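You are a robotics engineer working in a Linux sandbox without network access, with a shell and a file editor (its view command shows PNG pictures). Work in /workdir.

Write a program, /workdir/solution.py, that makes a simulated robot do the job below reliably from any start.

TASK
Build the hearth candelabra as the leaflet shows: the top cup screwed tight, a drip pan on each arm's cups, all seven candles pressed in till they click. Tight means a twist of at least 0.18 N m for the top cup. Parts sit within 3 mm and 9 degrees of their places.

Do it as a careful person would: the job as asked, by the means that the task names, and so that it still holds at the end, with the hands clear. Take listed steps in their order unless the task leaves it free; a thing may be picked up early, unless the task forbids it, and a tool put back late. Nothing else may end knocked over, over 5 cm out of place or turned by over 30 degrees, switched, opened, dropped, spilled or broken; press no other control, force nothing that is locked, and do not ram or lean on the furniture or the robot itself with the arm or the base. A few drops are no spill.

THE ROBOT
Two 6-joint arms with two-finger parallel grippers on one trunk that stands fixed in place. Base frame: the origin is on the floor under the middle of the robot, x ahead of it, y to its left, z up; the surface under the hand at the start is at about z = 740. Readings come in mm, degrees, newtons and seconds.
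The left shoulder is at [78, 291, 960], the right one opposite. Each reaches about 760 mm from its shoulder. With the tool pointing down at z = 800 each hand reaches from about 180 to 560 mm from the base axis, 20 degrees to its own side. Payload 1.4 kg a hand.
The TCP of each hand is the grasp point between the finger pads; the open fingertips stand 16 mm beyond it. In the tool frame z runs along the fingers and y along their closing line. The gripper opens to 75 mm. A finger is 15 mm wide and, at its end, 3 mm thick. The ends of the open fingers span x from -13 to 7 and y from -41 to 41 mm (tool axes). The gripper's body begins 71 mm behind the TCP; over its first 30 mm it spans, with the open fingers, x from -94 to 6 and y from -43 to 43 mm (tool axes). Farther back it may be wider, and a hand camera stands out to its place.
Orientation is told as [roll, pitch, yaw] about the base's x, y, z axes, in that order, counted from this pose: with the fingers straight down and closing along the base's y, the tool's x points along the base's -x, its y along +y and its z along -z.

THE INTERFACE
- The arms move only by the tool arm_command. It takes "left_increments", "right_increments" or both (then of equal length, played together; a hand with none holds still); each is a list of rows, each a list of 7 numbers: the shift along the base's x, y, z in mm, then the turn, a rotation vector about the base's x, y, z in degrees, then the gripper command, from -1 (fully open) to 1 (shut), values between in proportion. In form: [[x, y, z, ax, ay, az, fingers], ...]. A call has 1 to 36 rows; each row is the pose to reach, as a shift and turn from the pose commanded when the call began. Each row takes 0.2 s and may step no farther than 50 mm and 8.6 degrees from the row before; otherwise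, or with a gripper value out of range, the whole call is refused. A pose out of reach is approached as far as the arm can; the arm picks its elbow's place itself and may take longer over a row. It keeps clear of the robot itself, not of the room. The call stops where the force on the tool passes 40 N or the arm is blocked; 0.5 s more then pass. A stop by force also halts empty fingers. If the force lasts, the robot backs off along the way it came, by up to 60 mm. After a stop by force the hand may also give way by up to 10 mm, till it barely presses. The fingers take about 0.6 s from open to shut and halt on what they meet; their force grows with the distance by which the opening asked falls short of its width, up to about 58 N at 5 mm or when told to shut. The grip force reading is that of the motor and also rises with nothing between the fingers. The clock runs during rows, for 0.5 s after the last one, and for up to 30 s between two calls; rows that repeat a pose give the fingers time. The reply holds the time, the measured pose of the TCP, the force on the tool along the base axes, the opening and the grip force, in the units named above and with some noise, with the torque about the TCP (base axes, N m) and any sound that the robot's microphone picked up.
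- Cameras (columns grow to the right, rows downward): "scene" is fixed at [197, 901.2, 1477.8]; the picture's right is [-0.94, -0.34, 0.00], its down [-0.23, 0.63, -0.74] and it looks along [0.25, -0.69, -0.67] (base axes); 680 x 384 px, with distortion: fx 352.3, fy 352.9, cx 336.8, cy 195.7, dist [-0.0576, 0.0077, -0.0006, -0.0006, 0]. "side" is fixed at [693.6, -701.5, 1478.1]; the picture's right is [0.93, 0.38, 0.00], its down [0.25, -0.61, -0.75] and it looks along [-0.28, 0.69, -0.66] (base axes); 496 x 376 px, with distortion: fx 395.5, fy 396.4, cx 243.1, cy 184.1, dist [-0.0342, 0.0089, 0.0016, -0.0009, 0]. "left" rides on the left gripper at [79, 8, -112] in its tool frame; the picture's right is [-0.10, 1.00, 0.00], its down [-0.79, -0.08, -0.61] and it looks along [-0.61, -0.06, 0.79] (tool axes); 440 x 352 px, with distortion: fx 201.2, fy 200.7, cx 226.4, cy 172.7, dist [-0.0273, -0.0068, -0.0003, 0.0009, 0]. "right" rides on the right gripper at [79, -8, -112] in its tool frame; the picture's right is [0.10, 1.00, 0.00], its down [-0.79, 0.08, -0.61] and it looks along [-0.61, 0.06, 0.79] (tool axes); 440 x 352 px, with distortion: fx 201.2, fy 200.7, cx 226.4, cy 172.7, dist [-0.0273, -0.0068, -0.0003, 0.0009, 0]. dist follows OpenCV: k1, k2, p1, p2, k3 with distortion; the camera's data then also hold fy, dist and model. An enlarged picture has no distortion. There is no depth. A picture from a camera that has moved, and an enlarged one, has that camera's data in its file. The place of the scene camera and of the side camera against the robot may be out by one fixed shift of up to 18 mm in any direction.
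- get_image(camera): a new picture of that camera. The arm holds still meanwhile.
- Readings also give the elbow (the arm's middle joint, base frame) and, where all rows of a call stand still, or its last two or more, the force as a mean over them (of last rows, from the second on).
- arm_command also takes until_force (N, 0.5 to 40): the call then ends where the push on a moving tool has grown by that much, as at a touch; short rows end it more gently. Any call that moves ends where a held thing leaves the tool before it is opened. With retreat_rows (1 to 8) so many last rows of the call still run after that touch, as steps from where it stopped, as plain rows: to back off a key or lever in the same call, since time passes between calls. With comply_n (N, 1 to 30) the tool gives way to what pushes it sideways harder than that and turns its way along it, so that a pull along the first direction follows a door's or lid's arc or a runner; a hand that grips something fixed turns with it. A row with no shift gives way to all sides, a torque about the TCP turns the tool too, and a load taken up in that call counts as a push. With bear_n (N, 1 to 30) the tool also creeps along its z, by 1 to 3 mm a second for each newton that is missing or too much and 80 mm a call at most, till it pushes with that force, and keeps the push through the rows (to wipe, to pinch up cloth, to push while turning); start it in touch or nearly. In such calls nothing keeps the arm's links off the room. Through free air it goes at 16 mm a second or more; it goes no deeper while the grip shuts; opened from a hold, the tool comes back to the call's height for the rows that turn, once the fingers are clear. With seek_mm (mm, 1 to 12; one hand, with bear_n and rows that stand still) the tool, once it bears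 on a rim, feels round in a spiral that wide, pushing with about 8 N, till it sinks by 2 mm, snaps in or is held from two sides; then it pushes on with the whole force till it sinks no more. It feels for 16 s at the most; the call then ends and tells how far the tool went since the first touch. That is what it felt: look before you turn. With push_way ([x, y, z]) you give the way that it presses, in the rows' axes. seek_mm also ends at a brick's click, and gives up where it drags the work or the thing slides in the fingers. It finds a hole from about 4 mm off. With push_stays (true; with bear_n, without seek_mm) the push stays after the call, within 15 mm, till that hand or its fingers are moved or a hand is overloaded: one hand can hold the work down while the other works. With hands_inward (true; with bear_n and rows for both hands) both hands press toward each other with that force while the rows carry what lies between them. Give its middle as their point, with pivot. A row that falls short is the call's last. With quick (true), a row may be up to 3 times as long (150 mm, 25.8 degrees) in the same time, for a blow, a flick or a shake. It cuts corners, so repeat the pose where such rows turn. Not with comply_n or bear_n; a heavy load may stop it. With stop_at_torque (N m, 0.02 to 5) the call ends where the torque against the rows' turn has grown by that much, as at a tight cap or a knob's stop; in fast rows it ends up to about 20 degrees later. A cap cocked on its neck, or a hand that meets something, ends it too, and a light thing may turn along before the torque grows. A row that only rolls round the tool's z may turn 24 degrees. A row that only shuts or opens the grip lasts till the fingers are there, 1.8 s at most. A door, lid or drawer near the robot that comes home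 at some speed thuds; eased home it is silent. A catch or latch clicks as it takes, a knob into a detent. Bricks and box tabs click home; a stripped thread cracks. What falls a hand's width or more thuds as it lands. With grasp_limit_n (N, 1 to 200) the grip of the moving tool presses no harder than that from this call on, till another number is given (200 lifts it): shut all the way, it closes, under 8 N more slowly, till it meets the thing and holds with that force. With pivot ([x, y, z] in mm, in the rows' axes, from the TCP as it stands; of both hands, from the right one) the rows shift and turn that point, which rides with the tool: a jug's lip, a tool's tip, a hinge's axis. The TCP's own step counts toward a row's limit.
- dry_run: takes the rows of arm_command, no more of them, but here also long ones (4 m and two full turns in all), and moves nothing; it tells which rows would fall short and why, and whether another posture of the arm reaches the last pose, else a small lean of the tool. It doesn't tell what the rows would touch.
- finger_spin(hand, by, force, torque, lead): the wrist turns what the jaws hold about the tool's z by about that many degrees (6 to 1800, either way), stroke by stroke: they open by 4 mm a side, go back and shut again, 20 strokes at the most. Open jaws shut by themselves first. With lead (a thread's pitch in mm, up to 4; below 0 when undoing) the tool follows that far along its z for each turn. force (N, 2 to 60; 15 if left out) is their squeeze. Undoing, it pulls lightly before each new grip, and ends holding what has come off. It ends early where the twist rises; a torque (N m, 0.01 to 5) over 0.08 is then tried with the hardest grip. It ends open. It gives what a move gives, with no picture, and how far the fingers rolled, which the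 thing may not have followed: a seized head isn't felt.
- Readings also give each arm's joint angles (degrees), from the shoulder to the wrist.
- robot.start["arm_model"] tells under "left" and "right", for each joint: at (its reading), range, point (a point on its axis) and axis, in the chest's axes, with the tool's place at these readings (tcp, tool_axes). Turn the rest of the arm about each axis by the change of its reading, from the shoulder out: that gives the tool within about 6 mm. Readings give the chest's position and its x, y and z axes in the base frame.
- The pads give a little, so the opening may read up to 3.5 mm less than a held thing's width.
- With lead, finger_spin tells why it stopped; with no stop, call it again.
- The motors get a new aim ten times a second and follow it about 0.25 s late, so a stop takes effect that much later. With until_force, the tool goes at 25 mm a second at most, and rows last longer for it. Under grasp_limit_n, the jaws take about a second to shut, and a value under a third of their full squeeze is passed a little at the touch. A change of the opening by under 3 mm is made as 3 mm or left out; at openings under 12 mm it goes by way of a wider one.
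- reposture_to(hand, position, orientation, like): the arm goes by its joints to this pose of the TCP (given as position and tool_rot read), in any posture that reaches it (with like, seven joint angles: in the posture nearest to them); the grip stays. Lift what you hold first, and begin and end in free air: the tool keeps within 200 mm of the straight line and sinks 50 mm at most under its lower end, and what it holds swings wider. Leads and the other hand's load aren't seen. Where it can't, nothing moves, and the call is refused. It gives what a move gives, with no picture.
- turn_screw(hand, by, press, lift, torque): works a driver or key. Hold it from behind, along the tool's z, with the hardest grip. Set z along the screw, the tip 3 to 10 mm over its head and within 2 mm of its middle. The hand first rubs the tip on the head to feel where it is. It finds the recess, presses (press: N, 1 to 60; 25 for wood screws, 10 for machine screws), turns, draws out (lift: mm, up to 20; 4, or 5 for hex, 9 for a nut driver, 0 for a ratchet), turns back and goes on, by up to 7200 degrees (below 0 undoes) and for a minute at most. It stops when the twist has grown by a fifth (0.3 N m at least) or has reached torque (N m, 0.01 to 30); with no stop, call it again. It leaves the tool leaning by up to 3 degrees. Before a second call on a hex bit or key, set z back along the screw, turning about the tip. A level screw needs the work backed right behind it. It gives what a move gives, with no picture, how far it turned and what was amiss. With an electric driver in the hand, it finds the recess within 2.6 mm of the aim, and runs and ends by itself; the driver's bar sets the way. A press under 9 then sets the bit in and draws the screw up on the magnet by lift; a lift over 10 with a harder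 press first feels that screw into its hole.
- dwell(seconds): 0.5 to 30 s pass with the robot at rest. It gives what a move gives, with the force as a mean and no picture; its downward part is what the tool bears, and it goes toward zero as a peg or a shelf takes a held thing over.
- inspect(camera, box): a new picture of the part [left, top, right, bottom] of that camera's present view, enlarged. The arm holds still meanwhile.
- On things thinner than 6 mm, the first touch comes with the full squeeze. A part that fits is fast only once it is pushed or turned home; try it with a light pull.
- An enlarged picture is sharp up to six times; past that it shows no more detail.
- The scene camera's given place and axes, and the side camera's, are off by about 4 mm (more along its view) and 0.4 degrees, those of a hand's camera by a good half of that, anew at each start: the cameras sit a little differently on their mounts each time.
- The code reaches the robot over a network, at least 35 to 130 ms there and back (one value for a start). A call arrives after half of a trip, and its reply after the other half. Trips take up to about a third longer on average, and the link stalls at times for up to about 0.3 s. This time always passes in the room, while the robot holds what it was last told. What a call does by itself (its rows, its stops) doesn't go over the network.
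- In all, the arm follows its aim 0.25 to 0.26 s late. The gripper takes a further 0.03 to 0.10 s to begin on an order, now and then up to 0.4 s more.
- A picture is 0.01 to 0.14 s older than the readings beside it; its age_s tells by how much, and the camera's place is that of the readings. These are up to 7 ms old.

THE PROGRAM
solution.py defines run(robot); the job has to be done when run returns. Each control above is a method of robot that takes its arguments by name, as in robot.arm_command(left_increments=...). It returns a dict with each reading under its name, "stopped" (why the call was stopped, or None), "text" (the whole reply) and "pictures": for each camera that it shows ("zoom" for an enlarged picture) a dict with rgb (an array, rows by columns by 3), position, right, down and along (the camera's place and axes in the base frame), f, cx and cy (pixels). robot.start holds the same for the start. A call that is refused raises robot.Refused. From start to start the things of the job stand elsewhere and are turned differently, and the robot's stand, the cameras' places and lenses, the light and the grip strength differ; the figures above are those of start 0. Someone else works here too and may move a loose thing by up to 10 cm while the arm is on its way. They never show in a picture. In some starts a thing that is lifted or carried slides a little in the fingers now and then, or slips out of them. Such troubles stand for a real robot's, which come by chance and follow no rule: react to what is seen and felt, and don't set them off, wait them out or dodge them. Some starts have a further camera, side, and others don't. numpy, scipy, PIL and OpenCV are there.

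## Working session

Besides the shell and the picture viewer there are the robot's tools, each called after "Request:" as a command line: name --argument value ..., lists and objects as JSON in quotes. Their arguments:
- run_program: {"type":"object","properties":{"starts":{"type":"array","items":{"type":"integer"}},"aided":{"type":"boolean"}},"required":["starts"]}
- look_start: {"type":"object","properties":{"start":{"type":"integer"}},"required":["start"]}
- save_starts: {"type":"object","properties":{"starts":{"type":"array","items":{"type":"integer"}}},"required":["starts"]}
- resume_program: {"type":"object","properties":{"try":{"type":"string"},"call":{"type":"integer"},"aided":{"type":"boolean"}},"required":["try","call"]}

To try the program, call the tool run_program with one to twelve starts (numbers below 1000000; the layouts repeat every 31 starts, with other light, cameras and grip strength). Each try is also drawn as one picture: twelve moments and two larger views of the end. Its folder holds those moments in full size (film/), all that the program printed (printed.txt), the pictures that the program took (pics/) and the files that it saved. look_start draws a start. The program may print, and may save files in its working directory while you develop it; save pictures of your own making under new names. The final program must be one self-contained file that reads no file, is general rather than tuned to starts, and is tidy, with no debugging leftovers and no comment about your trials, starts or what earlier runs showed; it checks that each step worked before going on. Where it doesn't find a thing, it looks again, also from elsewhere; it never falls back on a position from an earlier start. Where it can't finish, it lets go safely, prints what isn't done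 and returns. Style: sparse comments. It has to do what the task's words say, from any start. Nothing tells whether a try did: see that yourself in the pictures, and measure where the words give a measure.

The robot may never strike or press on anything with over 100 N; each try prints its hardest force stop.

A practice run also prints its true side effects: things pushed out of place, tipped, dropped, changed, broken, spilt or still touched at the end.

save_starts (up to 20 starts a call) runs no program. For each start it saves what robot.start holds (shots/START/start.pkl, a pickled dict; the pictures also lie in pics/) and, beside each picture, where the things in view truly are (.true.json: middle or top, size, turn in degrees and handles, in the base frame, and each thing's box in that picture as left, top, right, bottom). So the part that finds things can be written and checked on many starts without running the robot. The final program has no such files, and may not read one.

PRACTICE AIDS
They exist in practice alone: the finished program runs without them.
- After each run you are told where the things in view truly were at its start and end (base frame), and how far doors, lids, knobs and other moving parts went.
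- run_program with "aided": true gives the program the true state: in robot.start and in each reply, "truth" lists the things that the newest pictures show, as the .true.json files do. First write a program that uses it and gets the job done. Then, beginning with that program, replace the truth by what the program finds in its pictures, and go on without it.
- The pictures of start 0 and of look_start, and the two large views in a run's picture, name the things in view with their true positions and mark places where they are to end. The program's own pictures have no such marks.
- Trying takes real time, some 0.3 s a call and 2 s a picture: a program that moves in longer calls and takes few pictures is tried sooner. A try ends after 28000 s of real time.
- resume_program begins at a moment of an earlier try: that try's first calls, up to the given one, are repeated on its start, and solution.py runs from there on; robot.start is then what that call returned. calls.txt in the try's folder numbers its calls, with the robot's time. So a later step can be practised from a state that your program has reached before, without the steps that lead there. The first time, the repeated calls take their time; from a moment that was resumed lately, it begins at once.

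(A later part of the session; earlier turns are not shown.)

Request:
resume_program --try "runs/020_start0" --call 488 --aided true

```text
start 0: the program ran to its end; ended at 1736 s after 222 calls; force stops 0; side effects: cd candle6 is still touched; cd candle6 does not stay where it was left; picture: runs/023_start0/film.png
truly, at the start (base frame, mm): candelabra foot middle [483.0, 116.0, 827.0], turned 91.0 degrees; brass sleeve middle [242.0, 247.0, 754.0], turned 20.0 degrees; long iron arm middle [515.0, 433.0, 760.0], turned 0.0 degrees; brass sleeve middle [450.0, 263.0, 754.0], turned 71.0 degrees; medium iron arm middle [473.0, 339.0, 760.0], turned 1.0 degrees; brass sleeve middle [359.0, 53.0, 754.0], turned 158.0 degrees; short iron arm middle [344.0, 578.0, 760.0], turned 23.0 degrees; drip pan middle [281.0, 10.0, 745.0], turned 154.0 degrees; drip pan middle [430.0, -53.0, 745.0], turned 163.0 degrees; drip pan middle [343.0, -252.0, 745.0], turned 151.0 degrees; drip pan middle [391.0, 239.0, 745.0], turned 92.0 degrees; drip pan middle [356.0, -400.0, 745.0], turned 13.0 degrees; drip pan middle [542.0, -8.0, 745.0], turned -50.0 degrees; top cup middle [325.0, 203.0, 756.0], turned -78.0 degrees; dinner candle middle [490.0, -135.0, 794.0], turned -94.0 degrees; dinner candle middle [486.0, -187.0, 794.0], turned -94.0 degrees
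truly, at the end (base frame, mm): candelabra foot middle [354.0, 42.0, 827.0], turned 60.0 degrees; brass sleeve middle [354.0, 42.0, 790.0], turned 48.0 degrees; long iron arm middle [354.0, 42.0, 824.0], turned -59.0 degrees; brass sleeve middle [354.0, 41.0, 832.0], turned 37.0 degrees; medium iron arm middle [353.0, 42.0, 866.0], turned 0.0 degrees; brass sleeve middle [354.0, 42.0, 874.0], turned 138.0 degrees; short iron arm middle [354.0, 42.0, 908.0], turned -120.0 degrees; drip pan middle [422.0, -73.0, 825.0], turned 167.0 degrees; drip pan middle [249.0, 44.0, 867.0], turned -179.0 degrees; drip pan middle [392.0, 107.0, 909.0], turned -169.0 degrees; drip pan middle [285.0, 159.0, 824.0], turned -36.0 degrees; drip pan middle [458.0, 41.0, 867.0], turned 72.0 degrees; drip pan middle [315.0, -22.0, 909.0], turned 0.0 degrees; top cup middle [354.0, 42.0, 922.0], turned 151.0 degrees; dinner candle middle [490.0, -135.0, 794.0], turned -94.0 degrees; dinner candle middle [486.0, -187.0, 794.0], turned -94.0 degrees
f.robot.arm_command(**{self.side + "_increments": rows}, quick=True, **options))
              ~~~~~~~~~~~~~~~~~~~~~~^^^^^^^^^^^^^^^^^^^^^^^^^^^^^^^^^^^^^^^^^^^^^^^^^^^^^^^^^^^^
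  File "solution.py", line 1266, in call
    r=getattr(s.r,name)(**k)
           ~~~~~~~~~~~~^^
Refused: row 1 steps farther than a row can; nothing moved

calls 710 real 518 cpu 18
```

```bash
cd /workdir && grep -v "fingers\|resync\|travel\|settle\|slide" runs/023_start0/notes.txt | cut -c1-200 | sed 's/array//g;s/  */ /g;s/ sd .*//' | head -130
```

```text
[492 1203s] fit top cup sup 0.74 n 737 d [-1.1 0.7 -0.8 0.3 0.1 -0. ]
[495 1214s] PAN long arm -135.00 left -0.30 0.00
[498 1218s] fit drip pan sup 0.81 n 882 d [-0.5 0.1 0.4 0.3 0.1 0. ]
[506 1237s] fit drip pan sup 0.83 n 928 d [ 0. 0.1 0.6 -0.1 -0.1 0. ]
[507 1237s] fit long arm sup 0.76 n 247 d [-0.2 1.1 -0.1 -0.3 0.3 -0.9]
[509 1242s] fit long arm sup 0.78 n 257 d [-0.8 0.3 -0.6 0.4 -0.2 -0. ]
[509 1242s] aim [ 1.38 -0.86 1.56 -0.18 -0.14 -0.08] [0.23 0.36 0.59 0.4 0.37 1.54]
[512 1250s] fit long arm sup 0.82 n 256 d [-0. 0.7 -0.1 0.2 -0.1 0.1]
[512 1250s] aim [ 0.7 0.32 -0.05 -0.1 -0.1 -0.01] [0.21 0.34 0.57 0.37 0.35 1.54]
[513 1254s] short -1.28
[514 1256s] short 1.68
[518 1261s] fit drip pan sup 0.91 n 771 d [-2.1 1. -0.1 0. 0.2 -0. ]
[518 1261s] seated [-135.1 -0.26 16.1 ] ([285.0, 159.0, 825.0], 0)
[518 1261s] PAN long arm 135.00 right -0.25 0.00
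[523 1275s] fit drip pan sup 0.81 n 877 d [-1.1 0.6 -0.8 -0.1 0.3 0. ]
[532 1300s] fit drip pan sup 0.85 n 936 d [-0.2 -0.3 -0.5 -0.1 -0. -0. ]
[533 1300s] fit long arm sup 0.75 n 217 d [-2.5 0.8 0.8 0.4 -0.1 -1.5]
[535 1305s] fit long arm sup 0.74 n 255 d [ 0.5 0.6 -0.1 -0.2 0. 0.3]
[535 1305s] aim [ 2.33 1.07 2.13 0.31 -0.46 -0.25] [0.2 0.41 0.63 0.43 0.36 1.53]
[538 1314s] fit long arm sup 0.83 n 244 d [-0. 0.7 0. -0.4 0.1 -0.1]
[538 1314s] aim [-0.72 -0.49 -0.97 0.28 -0.11 0.08] [0.18 0.38 0.6 0.38 0.34 1.54]
[541 1322s] fit long arm sup 0.80 n 248 d [ 0.5 0.3 0. -0.2 0. -0. ]
[541 1322s] aim [-0.15 0.46 -0.75 0.07 0.03 0.1 ] [0.18 0.37 0.59 0.36 0.33 1.54]
[542 1326s] short 4.13
[543 1329s] short 4.35
[547 1334s] fit drip pan sup 0.87 n 771 d [ 1.5 0.5 1.1 0.1 -0.1 0. ]
[547 1334s] seated [135.12 0.11 16.1 ] ([422.0, -74.0, 825.0], 0)
[547 1334s] PAN medium arm -105.00 right -0.28 0.00
[550 1342s] fit drip pan sup 0.85 n 876 d [-0.7 -0.1 -0. 0. 0. -0. ]
[560 1373s] fit drip pan sup 0.83 n 952 d [ 0. 0.2 0.5 -0.1 0. -0. ]
[561 1373s] fit medium arm sup 0.81 n 302 d [-6.2 -2.6 0.5 1. -0.4 0.3]
[563 1378s] fit medium arm sup 0.74 n 331 d [-0.4 -1.7 0.7 0.3 -0.3 -0.2]
[563 1378s] aim [ 0.26 2.1 1.44 0.36 0.11 -0.15] [0.24 0.4 0.63 0.43 0.37 1.53]
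[566 1387s] fit medium arm sup 0.74 n 331 d [-0.9 0. 0.4 -0.1 0. 0.1]
[566 1387s] aim [ 0.48 0.65 0.58 0.14 -0.03 -0.02] [0.23 0.38 0.61 0.4 0.35 1.53]
[569 1395s] fit medium arm sup 0.78 n 323 d [-0.4 -0.6 0. -0.4 0.1 0.3]
[569 1395s] aim [ 0.24 0.27 -1.15 0.02 0.03 -0.21] [0.22 0.36 0.59 0.37 0.34 1.53]
[570 1399s] short 2.08
[571 1402s] short 4.56
[575 1407s] fit drip pan sup 0.86 n 780 d [-0.3 -0.7 0.6 -0.4 0.1 -0. ]
[575 1407s] seated [-105.01 -0.06 16.09] ([249.0, 44.0, 867.0], 0)
[575 1407s] PAN medium arm 105.00 right -0.67 0.44
[579 1419s] fit drip pan sup 0.79 n 921 d [ 1.6 -2.2 -0.7 -0. 0. 0. ]
[588 1442s] fit drip pan sup 0.77 n 1080 d [-0.1 0. 0.1 0.1 -0. 0. ]
[589 1442s] fit medium arm sup 0.72 n 751 d [-0.9 -0.1 -0.4 -0.3 0.2 0.2]
[591 1447s] fit medium arm sup 0.68 n 584 d [-0.3 -0.6 -0.4 -0. 0.1 0. ]
[591 1447s] aim [ 2.77 1.63 5.94 0.8 -0.88 -0.13] [0.33 0.42 0.47 0.32 0.31 1.52]
[594 1456s] fit medium arm sup 0.71 n 675 d [ 0.3 -0. 0.6 -0. 0.1 0. ]
[594 1456s] aim [ 2.57 2.34 9.06 0.71 -0.78 0.09] [0.33 0.42 0.48 0.31 0.3 1.52]
[597 1464s] fit medium arm sup 0.62 n 518 d [-0.8 -0.6 -0.4 -0.1 0. 0. ]
[597 1464s] aim [ 1.51 1.34 5.49 0.46 -0.67 0.03] [0.33 0.41 0.47 0.3 0.3 1.52]
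[600 1473s] fit medium arm sup 0.72 n 601 d [-0. -0.3 0.5 0.1 -0.1 0. ]
[600 1473s] aim [-1.5 -0.58 -2.04 -0.2 0.31 -0.11] [0.31 0.39 0.44 0.3 0.3 1.52]
[603 1482s] fit medium arm sup 0.71 n 582 d [ 0.3 -0.6 0.1 -0.1 0.1 -0. ]
[603 1482s] aim [-0.1 0.2 0.96 -0.09 0.04 -0.03] [0.31 0.4 0.45 0.3 0.29 1.52]
[604 1486s] short -7.87
[605 1488s] short 2.75
[609 1493s] fit drip pan sup 0.87 n 743 d [-1.3 0.2 -0.3 0. 0.1 0. ]
[609 1493s] seated [104.8 0.13 16. ] ([458.0, 41.0, 867.0], 0)
[609 1493s] PAN short arm -75.00 right -0.93 0.69
[613 1503s] fit drip pan sup 0.75 n 993 d [ 0.8 -2.6 -0.5 -0.1 -0. 0. ]
[623 1530s] fit drip pan sup 0.78 n 1092 d [-0.4 -0.4 0.1 0.1 0.2 0. ]
[624 1530s] fit short arm sup 0.82 n 775 d [-1.1 1.5 -0. -0.1 -0.4 -0.4]
[626 1535s] fit short arm sup 0.82 n 630 d [ 0.8 -0.5 0.8 0.3 -0.5 -0.3]
[626 1535s] aim [-1.39 1.4 -5.13 -0.31 0.56 0.27] [0.34 0.41 0.42 0.34 0.34 1.53]
[629 1543s] fit short arm sup 0.83 n 628 d [ 0.8 -0.6 0.5 0.3 -0.3 -0.1]
[629 1543s] aim [-1.37 -0.57 -5.18 -0.45 0.54 0.1 ] [0.34 0.41 0.42 0.32 0.32 1.52]
[632 1552s] fit short arm sup 0.81 n 607 d [ 0.3 -0. 0. 0.2 -0.4 -0.1]
[632 1552s] aim [-0.6 -0.42 -1.59 -0.32 0.32 -0.01] [0.33 0.4 0.4 0.32 0.32 1.52]
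[633 1556s] short -2.84
[634 1558s] short 3.16
[638 1563s] fit drip pan sup 0.84 n 735 d [0.2 0.9 0.1 0.1 0.1 0. ]
[638 1563s] seated [-75.08 -0.08 15.98] ([392.0, 107.0, 909.0], 0)
[638 1563s] PAN short arm 75.00 right -0.73 0.44
[641 1571s] fit drip pan sup 0.79 n 907 d [ 6.1 -0.7 1.1 -0.1 -0.5 -0. ]
[652 1604s] fit drip pan sup 0.77 n 1065 d [ 0.7 1. 1.2 0.3 -0.2 0. ]
[653 1604s] fit short arm sup 0.68 n 250 d [-1.2 -0.1 -0.9 -0.1 0.3 0.6]
[655 1610s] fit short arm sup 0.71 n 310 d [ 0.6 -1. -0.4 -0. 0.1 -0.2]
[655 1610s] aim [ 0.39 1.47 0.55 0.36 -0.11 -0.13] [0.34 0.4 0.45 0.33 0.34 1.52]
[658 1618s] fit short arm sup 0.74 n 313 d [ 0.4 -0.6 -0.2 0. 0.2 -0.1]
[658 1618s] aim [-0.42 0.38 0.26 0.19 -0. 0.11] [0.33 0.4 0.45 0.31 0.33 1.52]
[659 1622s] short 0.70
[660 1624s] short 2.14
[664 1630s] fit drip pan sup 0.85 n 772 d [-0.8 -0.1 0.2 -0. 0.2 0. ]
[664 1630s] seated [75.04 -0.11 16.05] ([315.0, -22.0, 909.0], 0)
[664 1630s] SNAP 664 
[664 1630s] CANDLE long arm -135.00 right -0.71 0.44
[667 1636s] fit candle sup 0.78 n 169 d [ 2.1 -1.4 4.7 0. -0.3 -0. ]
[679 1674s] fit candle sup 0.54 n 157 d [ 0.6 2.3 3.2 -3.6 0.8 -0. ]
[680 1674s] fit long arm sup 0.77 n 637 d [-3.3 -2.2 0.4 0.3 -0. 1. ]
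[682 1679s] fit long arm sup 0.78 n 530 d [-0.9 -1.4 0.3 0.1 0. -0. ]
[682 1679s] aim [-2.13 -0.55 -1.77 -0.26 0.08 0.21] [0.3 0.65 0.74 0.65 0.37 1.51]
[685 1688s] fit long arm sup 0.76 n 547 d [-0.6 -0.4 -0.3 -0. 0. -0.1]
[685 1688s] aim [ 0.61 -0.57 -0.96 -0.18 0.03 -0. ] [0.29 0.63 0.71 0.64 0.36 1.51]
[688 1696s] fit long arm sup 0.75 n 551 d [-0.8 -0.3 -0.1 -0. -0. 0.1]
[688 1696s] aim [ 0.81 -0.48 2.18 0.06 -0.11 -0.17] [0.29 0.64 0.72 0.64 0.35 1.51]
[691 1705s] fit long arm sup 0.75 n 559 d [-0.7 -0.1 0.1 -0.1 -0. -0. ]
[691 1705s] aim [ 1.5 0.31 0.97 -0.09 -0.17 -0.04] [0.29 0.63 0.72 0.63 0.35 1.51]
[694 1714s] fit long arm sup 0.75 n 551 d [-0.4 -0.3 -0.2 0. -0.1 0. ]
[694 1714s] aim [ 0.47 -0.39 -0.97 -0.13 0.08 -0.18] [0.29 0.62 0.7 0.63 0.35 1.51]
[695 1718s] short 3.52
[695 1718s] SNAP 695 
[696 1719s] push 0 h 31.01 F [1.5 1.7 6.5] err [-1.4 -2.6 13. -0.7 0.3 -0.1] ([], [])
[697 1720s] push 2 h 30.28 F [1.9 2.5 7.5] err [-1.5 -3.3 12.3 -0.2 0.1 -0.2] ([], [])
[698 1722s] push 4 h 29.68 F [0.6 1.4 8.6] err [-1.4 -3.4 11.7 -0.2 0.1 -0.2] ([], [])
[699 1723s] push 6 h 29.00 F [0. 0.9 9.2] err [-1.5 -3.6 11. -0.3 0.3 -0.1] ([], [])
[700 1724s] push 8 h 28.21 F [ 0.4 1.9 14.3] err [-2.2 -3.5 10.2 -0.4 0.2 -0.2] ([], [])
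[701 1725s] push 10 h 27.60 F [ 0.2 1.8 13.5] err [-2.3 -3.6 9.6 -0.4 0.3 -0.1] ([], [])
[702 1727s] push 12 h 26.63 F [ 0. 2.6 13.8] err [-2. -3.7 8.6 -0.4 0.4 -0.1] ([], [])
[703 1728s] push 14 h 26.01 F [-0.3 2.9 19.8] err [-2.6 -3.7 8. -0.4 0.4 -0.1] ([], [])
[704 1729s] push 16 h 24.83 F [-0.5 1.2 19.7] err [-2.9 -4.2 6.8 -0.5 0.4 -0.1] ([], [])
[705 1730s] push 18 h 23.87 F [-0.7 0.1 19.2] err [-2.9 -4.7 5.9 -0.7 0.6 -0.1] ([], [])
[706 1732s] push 20 h 22.43 F [-0.7 -0.4 22.2] err [-3.3 -5.5 4.5 -1. 0.7 -0.1] ([], [])
[707 1733s] push 22 h 20.32 F [-1.8 0.6 24. ] err [-4. -6.6 2.4 -1.3 1. -0. ] ([], [])
[708 1734s] push 24 h 16.70 F [-0.2 1.1 24.3] err [-4.8 -7.2 -1.2 -1.7 1.1 -0. ] ([], [])
[709 1736s] push 26 h 14.07 F [-0.2 2.6 25.2] err [-5.3 -7. -3.9 -1.9 1.3 -0. ] ([], [])
[710 1736s] ile "solution.py", line 1333, in run
 try: main(REC)
 ~~~~^^^^^
 File "solution.py", line 1394, in main
 ~~~~~~~~~^^^^^^^
 File "solution.py", line 744, in send
 self.take(self.robot.arm_command(**{self.side + "_increments": rows}, quick=True, **options))
 ~~~~~~~~~~~~~~~~~~~~~~^^^^^^^^^^^^^^^^^^^^^^^^^^^^^^^^^^^^^^^^^^^^^^^^^^^^^^^^^^^^
 File "solution.py", line 1266, in call
 r=getattr(s.r,name)(**k)
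 ~~~~~~~~~~~~^^
```

```bash
cd /workdir && wc -l src/*.py exp/dev_base.py exp/e1[135].py && cat src/a_geom.py src/b_shapes.py
```

```text
  145 src/a_geom.py
  116 src/b_shapes.py
  170 src/c_vision.py
  112 src/d_parts.py
   94 src/e_belief.py
  171 src/f_hand.py
   92 src/g_space.py
  229 src/h_bench.py
   37 src/j_seat.py
   69 src/k_stage.py
  100 exp/dev_base.py
   27 exp/e11.py
   24 exp/e13.py
   38 exp/e15.py
 1424 total
import collections
import contextlib
import functools
import itertools
import math

import cv2
import numpy as np
from scipy.sparse.csgraph import dijkstra
from scipy.spatial import ConvexHull, cKDTree
from scipy.spatial.transform import Rotation

UP = np.array([0.0, 0.0, 1.0])
TOOL_DOWN = np.diag([-1.0, 1.0, -1.0])
SIDE = {"left": 1.0, "right": -1.0}


def vec(*values):
    return np.array(values, float)


def unit(v):
    return v / (np.linalg.norm(v) + 1e-12)


def wrap(angle, period=360.0):
    return (angle + period / 2) % period - period / 2


def turn(rotvec):
    """Rotation matrix of a rotation vector in degrees."""
    return cv2.Rodrigues(np.radians(np.asarray(rotvec, float)))[0]


def rotvec_of(R):
    return np.degrees(Rotation.from_matrix(R).as_rotvec())


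def about(axis, angle):
    """Rotation matrices about one axis, for an angle or an array of them."""
    k = "xyz".index(axis)
    i, j = (k + 1) % 3, (k + 2) % 3
    R = np.zeros(np.shape(angle) + (3, 3))
    R[..., i, i] = R[..., j, j] = np.cos(np.radians(angle))
    R[..., j, i] = np.sin(np.radians(angle))
    R[..., i, j], R[..., k, k] = -R[..., j, i], 1
    return R


def heading(angle):
    return vec(math.cos(math.radians(angle)), math.sin(math.radians(angle)), 0)


def bearing(v):
    return math.degrees(math.atan2(v[1], v[0]))


def align(a, b):
    """The smallest rotation that takes direction a to direction b."""
    axis = np.cross(a, b)
    return turn(unit(axis) * math.degrees(math.atan2(np.linalg.norm(axis), a @ b)))


def pose(p, R=np.eye(3)):
    T = np.zeros(np.broadcast_shapes(np.shape(p)[:-1], R.shape[:-2]) + (4, 4))
    T[..., :3, :3], T[..., :3, 3], T[..., 3, 3] = R, p, 1
    return T


def inv(T):
    return pose(-T[:3, :3].T @ T[:3, 3], T[:3, :3].T)


def apply(T, points):
    if T.ndim == 2:
        return np.asarray(points) @ T[:3, :3].T + T[:3, 3]
    return points @ T[..., :3, :3].swapaxes(-1, -2) + T[..., None, :3, 3]


def shifted(T, by):
    return pose(T[..., :3, 3] + by, T[..., :3, :3])


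def raised(T, by):
    return shifted(T, np.asarray(by)[..., None] * UP)


def spun(angle):
    return pose((0, 0, 0), about("z", angle))


def apart(a, b):
    return np.linalg.norm(a[:3, 3] - b[:3, 3])


def tool_pose(p, yaw, lean):
    """Closing line level; the fingers lean towards the bearing `yaw`, with the camera behind them."""
    return pose(p, about("z", yaw) @ about("y", -lean) @ TOOL_DOWN)


# ---------------------------------------------------------------- arm kinematics

JOINT_RANGE = np.array([[-148, 148], [-88, 118], [26, 175], [-88, 88], [-88, 88], [-118, 118]], float)
UPPER_ARM, FOREARM, FOREARM_RISE = 264.0, math.hypot(245, 60), math.degrees(math.atan2(60, 245))
WRIST_LINK, WRIST_TO_TCP = 74.0, vec(44.0, 0.0, 166.3)


def shoulder(side):
    return vec(60.0, 300.0 * SIDE[side], 960.0)


def links(side, q):
    """Origins and axes of the six joints, and the tool pose."""
    q1, q2, q3, q4, q5, q6 = np.moveaxis(q, -1, 0)
    R1 = about("z", q1)
    p2 = shoulder(side) + 20 * R1[..., 0]
    p3 = p2 + R1 @ about("y", q2) @ vec(0, 0, UPPER_ARM)
    p4 = p3 + R1 @ about("y", q2 + q3 - 90) @ vec(245, 0, 60)
    R4 = R1 @ about("y", q2 + q3 + q4 - 180)
    p5 = p4 - WRIST_LINK * R4[..., 2]
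    R5 = R4 @ about("x", q5)
    R = R5 @ about("z", q6) @ TOOL_DOWN
    origins = np.stack([p2 - 20 * R1[..., 0], p2, p3, p4, p5, p5], -2)
    axes = np.stack([R1[..., 2], R1[..., 1], R1[..., 1], R1[..., 1], R4[..., 0], R5[..., 2]], -2)
    return origins, axes, pose(p5 + R @ WRIST_TO_TCP, R)


def joints_for(side, T):
    """Joint angles that give the tool pose; out of their range where the pose is out of reach."""
    x, y, z = np.moveaxis(T[..., :3, 3] - T[..., :3, :3] @ WRIST_TO_TCP - shoulder(side), -1, 0)
    az = np.arctan2(y, x)
    M = about("z", -np.degrees(az)) @ T[..., :3, :3] @ TOOL_DOWN
    pitch = np.arctan2(M[..., 0, 2], M[..., 2, 2])
    swing = -np.arcsin(np.clip(M[..., 1, 2], -1, 1))
    roll = np.arctan2(M[..., 1, 0], M[..., 1, 1])
    r, z = np.hypot(x, y) - 20 + WRIST_LINK * np.sin(pitch), z + WRIST_LINK * np.cos(pitch)
    d = np.clip(np.hypot(r, z), 40, UPPER_ARM + FOREARM - 0.01)
    q2 = np.arctan2(r, z) - np.arccos((UPPER_ARM ** 2 + d * d - FOREARM ** 2) / (2 * UPPER_ARM * d))
    q3 = np.arccos((d * d - UPPER_ARM ** 2 - FOREARM ** 2) / (2 * UPPER_ARM * FOREARM)) + math.radians(FOREARM_RISE)
    return np.degrees(np.stack([az, q2, q3, pitch + np.pi - q2 - q3, swing, roll], -1))


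def joint_margin(q):
    """Degrees left to the nearest joint stop or to the stretched elbow."""
    return np.minimum(q - JOINT_RANGE[:, 0], JOINT_RANGE[:, 1] - q).min(-1)
# ---------------------------------------------------------------- shapes of the parts

HEX_NORMALS = np.array([heading(a)[:2] for a in (0, 60, 120)])


class Turned:
    """A solid given by its (radius, height) outline; round, or hexagonal with the radius taken to a flat."""

    def __init__(self, outline, x=0.0, hexagon=False, brass=False, plain=()):
        self.outline = np.array(outline, float)
        self.x, self.hexagon, self.brass, self.plain = x, hexagon, brass, plain
        self.top, self.bottom = self.outline[:, 1].max(), self.outline[:, 1].min()
        self.radius = self.outline[:, 0].max() * (1.155 if hexagon else 1.0)
        self.mask = np.zeros((int((self.top - self.bottom) * 10) + 9, int(self.radius * 10) + 9), np.uint8)
        corners = np.round((self.outline - [0, self.bottom]) * 10 + [0, 4]).astype(np.int32)
        cv2.fillPoly(self.mask, [corners], 1)
        self.mask = cv2.erode(self.mask, np.ones((5, 5), np.uint8)) > 0

    def contains(self, p):
        xy = p[..., :2] - [self.x, 0]
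        r = np.abs(xy @ HEX_NORMALS.T).max(-1) if self.hexagon else np.hypot(xy[..., 0], xy[..., 1])
        rows = np.clip((p[..., 2] - self.bottom) * 10 + 4.5, 0, self.mask.shape[0] - 1).astype(int)
        return self.mask[rows, np.minimum(r * 10 + 0.5, self.mask.shape[1] - 1).astype(int)]

    def bounds(self):
        return vec(self.x - self.radius, -self.radius, self.bottom), vec(self.x + self.radius, self.radius, self.top)

    def ring(self, r, z, n):
        a = np.radians(30 + 60 * np.arange(6)) if self.hexagon else np.arange(n) * 2 * np.pi / n
        r = r * (1.1547 if self.hexagon else 1.0)
        return np.c_[self.x + r * np.cos(a), r * np.sin(a), np.full(len(a), z)]

    def edges(self, eye, step):
        """Points and tangents of the creases and of the outline as seen from `eye`."""
        out = []
        view = eye - [self.x, 0, 0]
        for i, (r, z) in enumerate(self.outline):
            r1, z1 = self.outline[(i + 1) % len(self.outline)]
            if r > 0 and i not in self.plain:
                ring = self.ring(r, z, max(12, int(6.3 * r / step)))
                if self.hexagon:
                    out += [segment(a, b, step) for a, b in zip(ring, np.roll(ring, 1, 0))]
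                else:
                    out.append(np.c_[ring, -ring[:, 1] / r, (ring[:, 0] - self.x) / r, 0 * ring[:, 0]])
            if min(r, r1) <= 0 or z1 - z < 2.5:
                continue
            if self.hexagon:
                out += [segment(a, b, step) for a, b in zip(self.ring(r, z, 6), self.ring(r1, z1, 6))]
                continue
            c = (r + (r1 - r) / (z1 - z) * (view[2] - z)) / max(math.hypot(view[0], view[1]), 1e-6)
            if abs(c) < 1:
                for sign in (-1, 1):
                    d = heading(bearing(view) + sign * math.degrees(math.acos(c)))
                    out.append(segment(d * r + [self.x, 0, z], d * r1 + [self.x, 0, z1], step))
        return out

    def hulls(self):
        """Convex pieces that together cover the solid."""
        pairs = zip(self.outline, np.roll(self.outline, -1, 0))
        return [np.r_[self.ring(*a, 24), self.ring(*b, 24)] for a, b in pairs if b[1] > a[1]]


class Convex:
    """The hull of some corners, with the lines that show as edges."""

    brass = False

    def __init__(self, corners, lines=()):
        self.corners, self.lines = np.array(corners, float), [np.array(line, float) for line in lines]
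        self.planes = np.unique(ConvexHull(self.corners).equations.round(4), axis=0)

    def contains(self, p):
        return (p @ self.planes[:, :3].T + self.planes[:, 3] < -0.2).all(-1)

    def bounds(self):
        return self.corners.min(0), self.corners.max(0)

    def edges(self, eye, step):
        return [segment(a, b, step) for line in self.lines for a, b in zip(line, line[1:])]

    def hulls(self):
        return [self.corners]


def block(xs, ys, zs, sharp=""):
    """A box whose edges along the axes named in `sharp` show."""
    corners = np.array(list(itertools.product(xs, ys, zs)), float)
    pairs = [(a, b) for a, b in itertools.combinations(corners, 2) if (a != b).sum() == 1]
    return Convex(corners, [(a, b) for a, b in pairs if "xyz"[np.argmax(a != b)] in sharp])


def segment(a, b, step):
    n = max(2, int(np.linalg.norm(b - a) / step))
    t = (np.arange(n)[:, None] + 0.5) / n
    return np.c_[a + t * (b - a), np.tile(unit(b - a), (n, 1))]


def hidden(points, eye, solids, T=np.eye(4)):
    """Which of the points are behind the solids (at pose T) when seen from `eye`."""
    to_local = inv(T)
    points, eye = apply(to_local, points), apply(to_local, eye)
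    rays = eye - points
    length = np.linalg.norm(rays, axis=1)
    rays = rays / length[:, None]
    out = np.zeros(len(points), bool)
    safe = np.where(np.abs(rays) < 1e-9, 1e-9, rays)
    for solid in solids:
        low, high = solid.bounds()
        a, b = (low - points) / safe, (high - points) / safe
        enter = np.maximum(np.minimum(a, b).max(1), 0.3)
        leave = np.minimum(np.maximum(a, b).min(1), length)
        k = np.flatnonzero((leave > enter) & ~out)
        if len(k):
            t = enter[k, None] + (leave - enter)[k, None] * np.linspace(0, 1, 40) ** 1.6
            out[k] = solid.contains(points[k, None] + t[..., None] * rays[k, None]).any(1)
    return out
```

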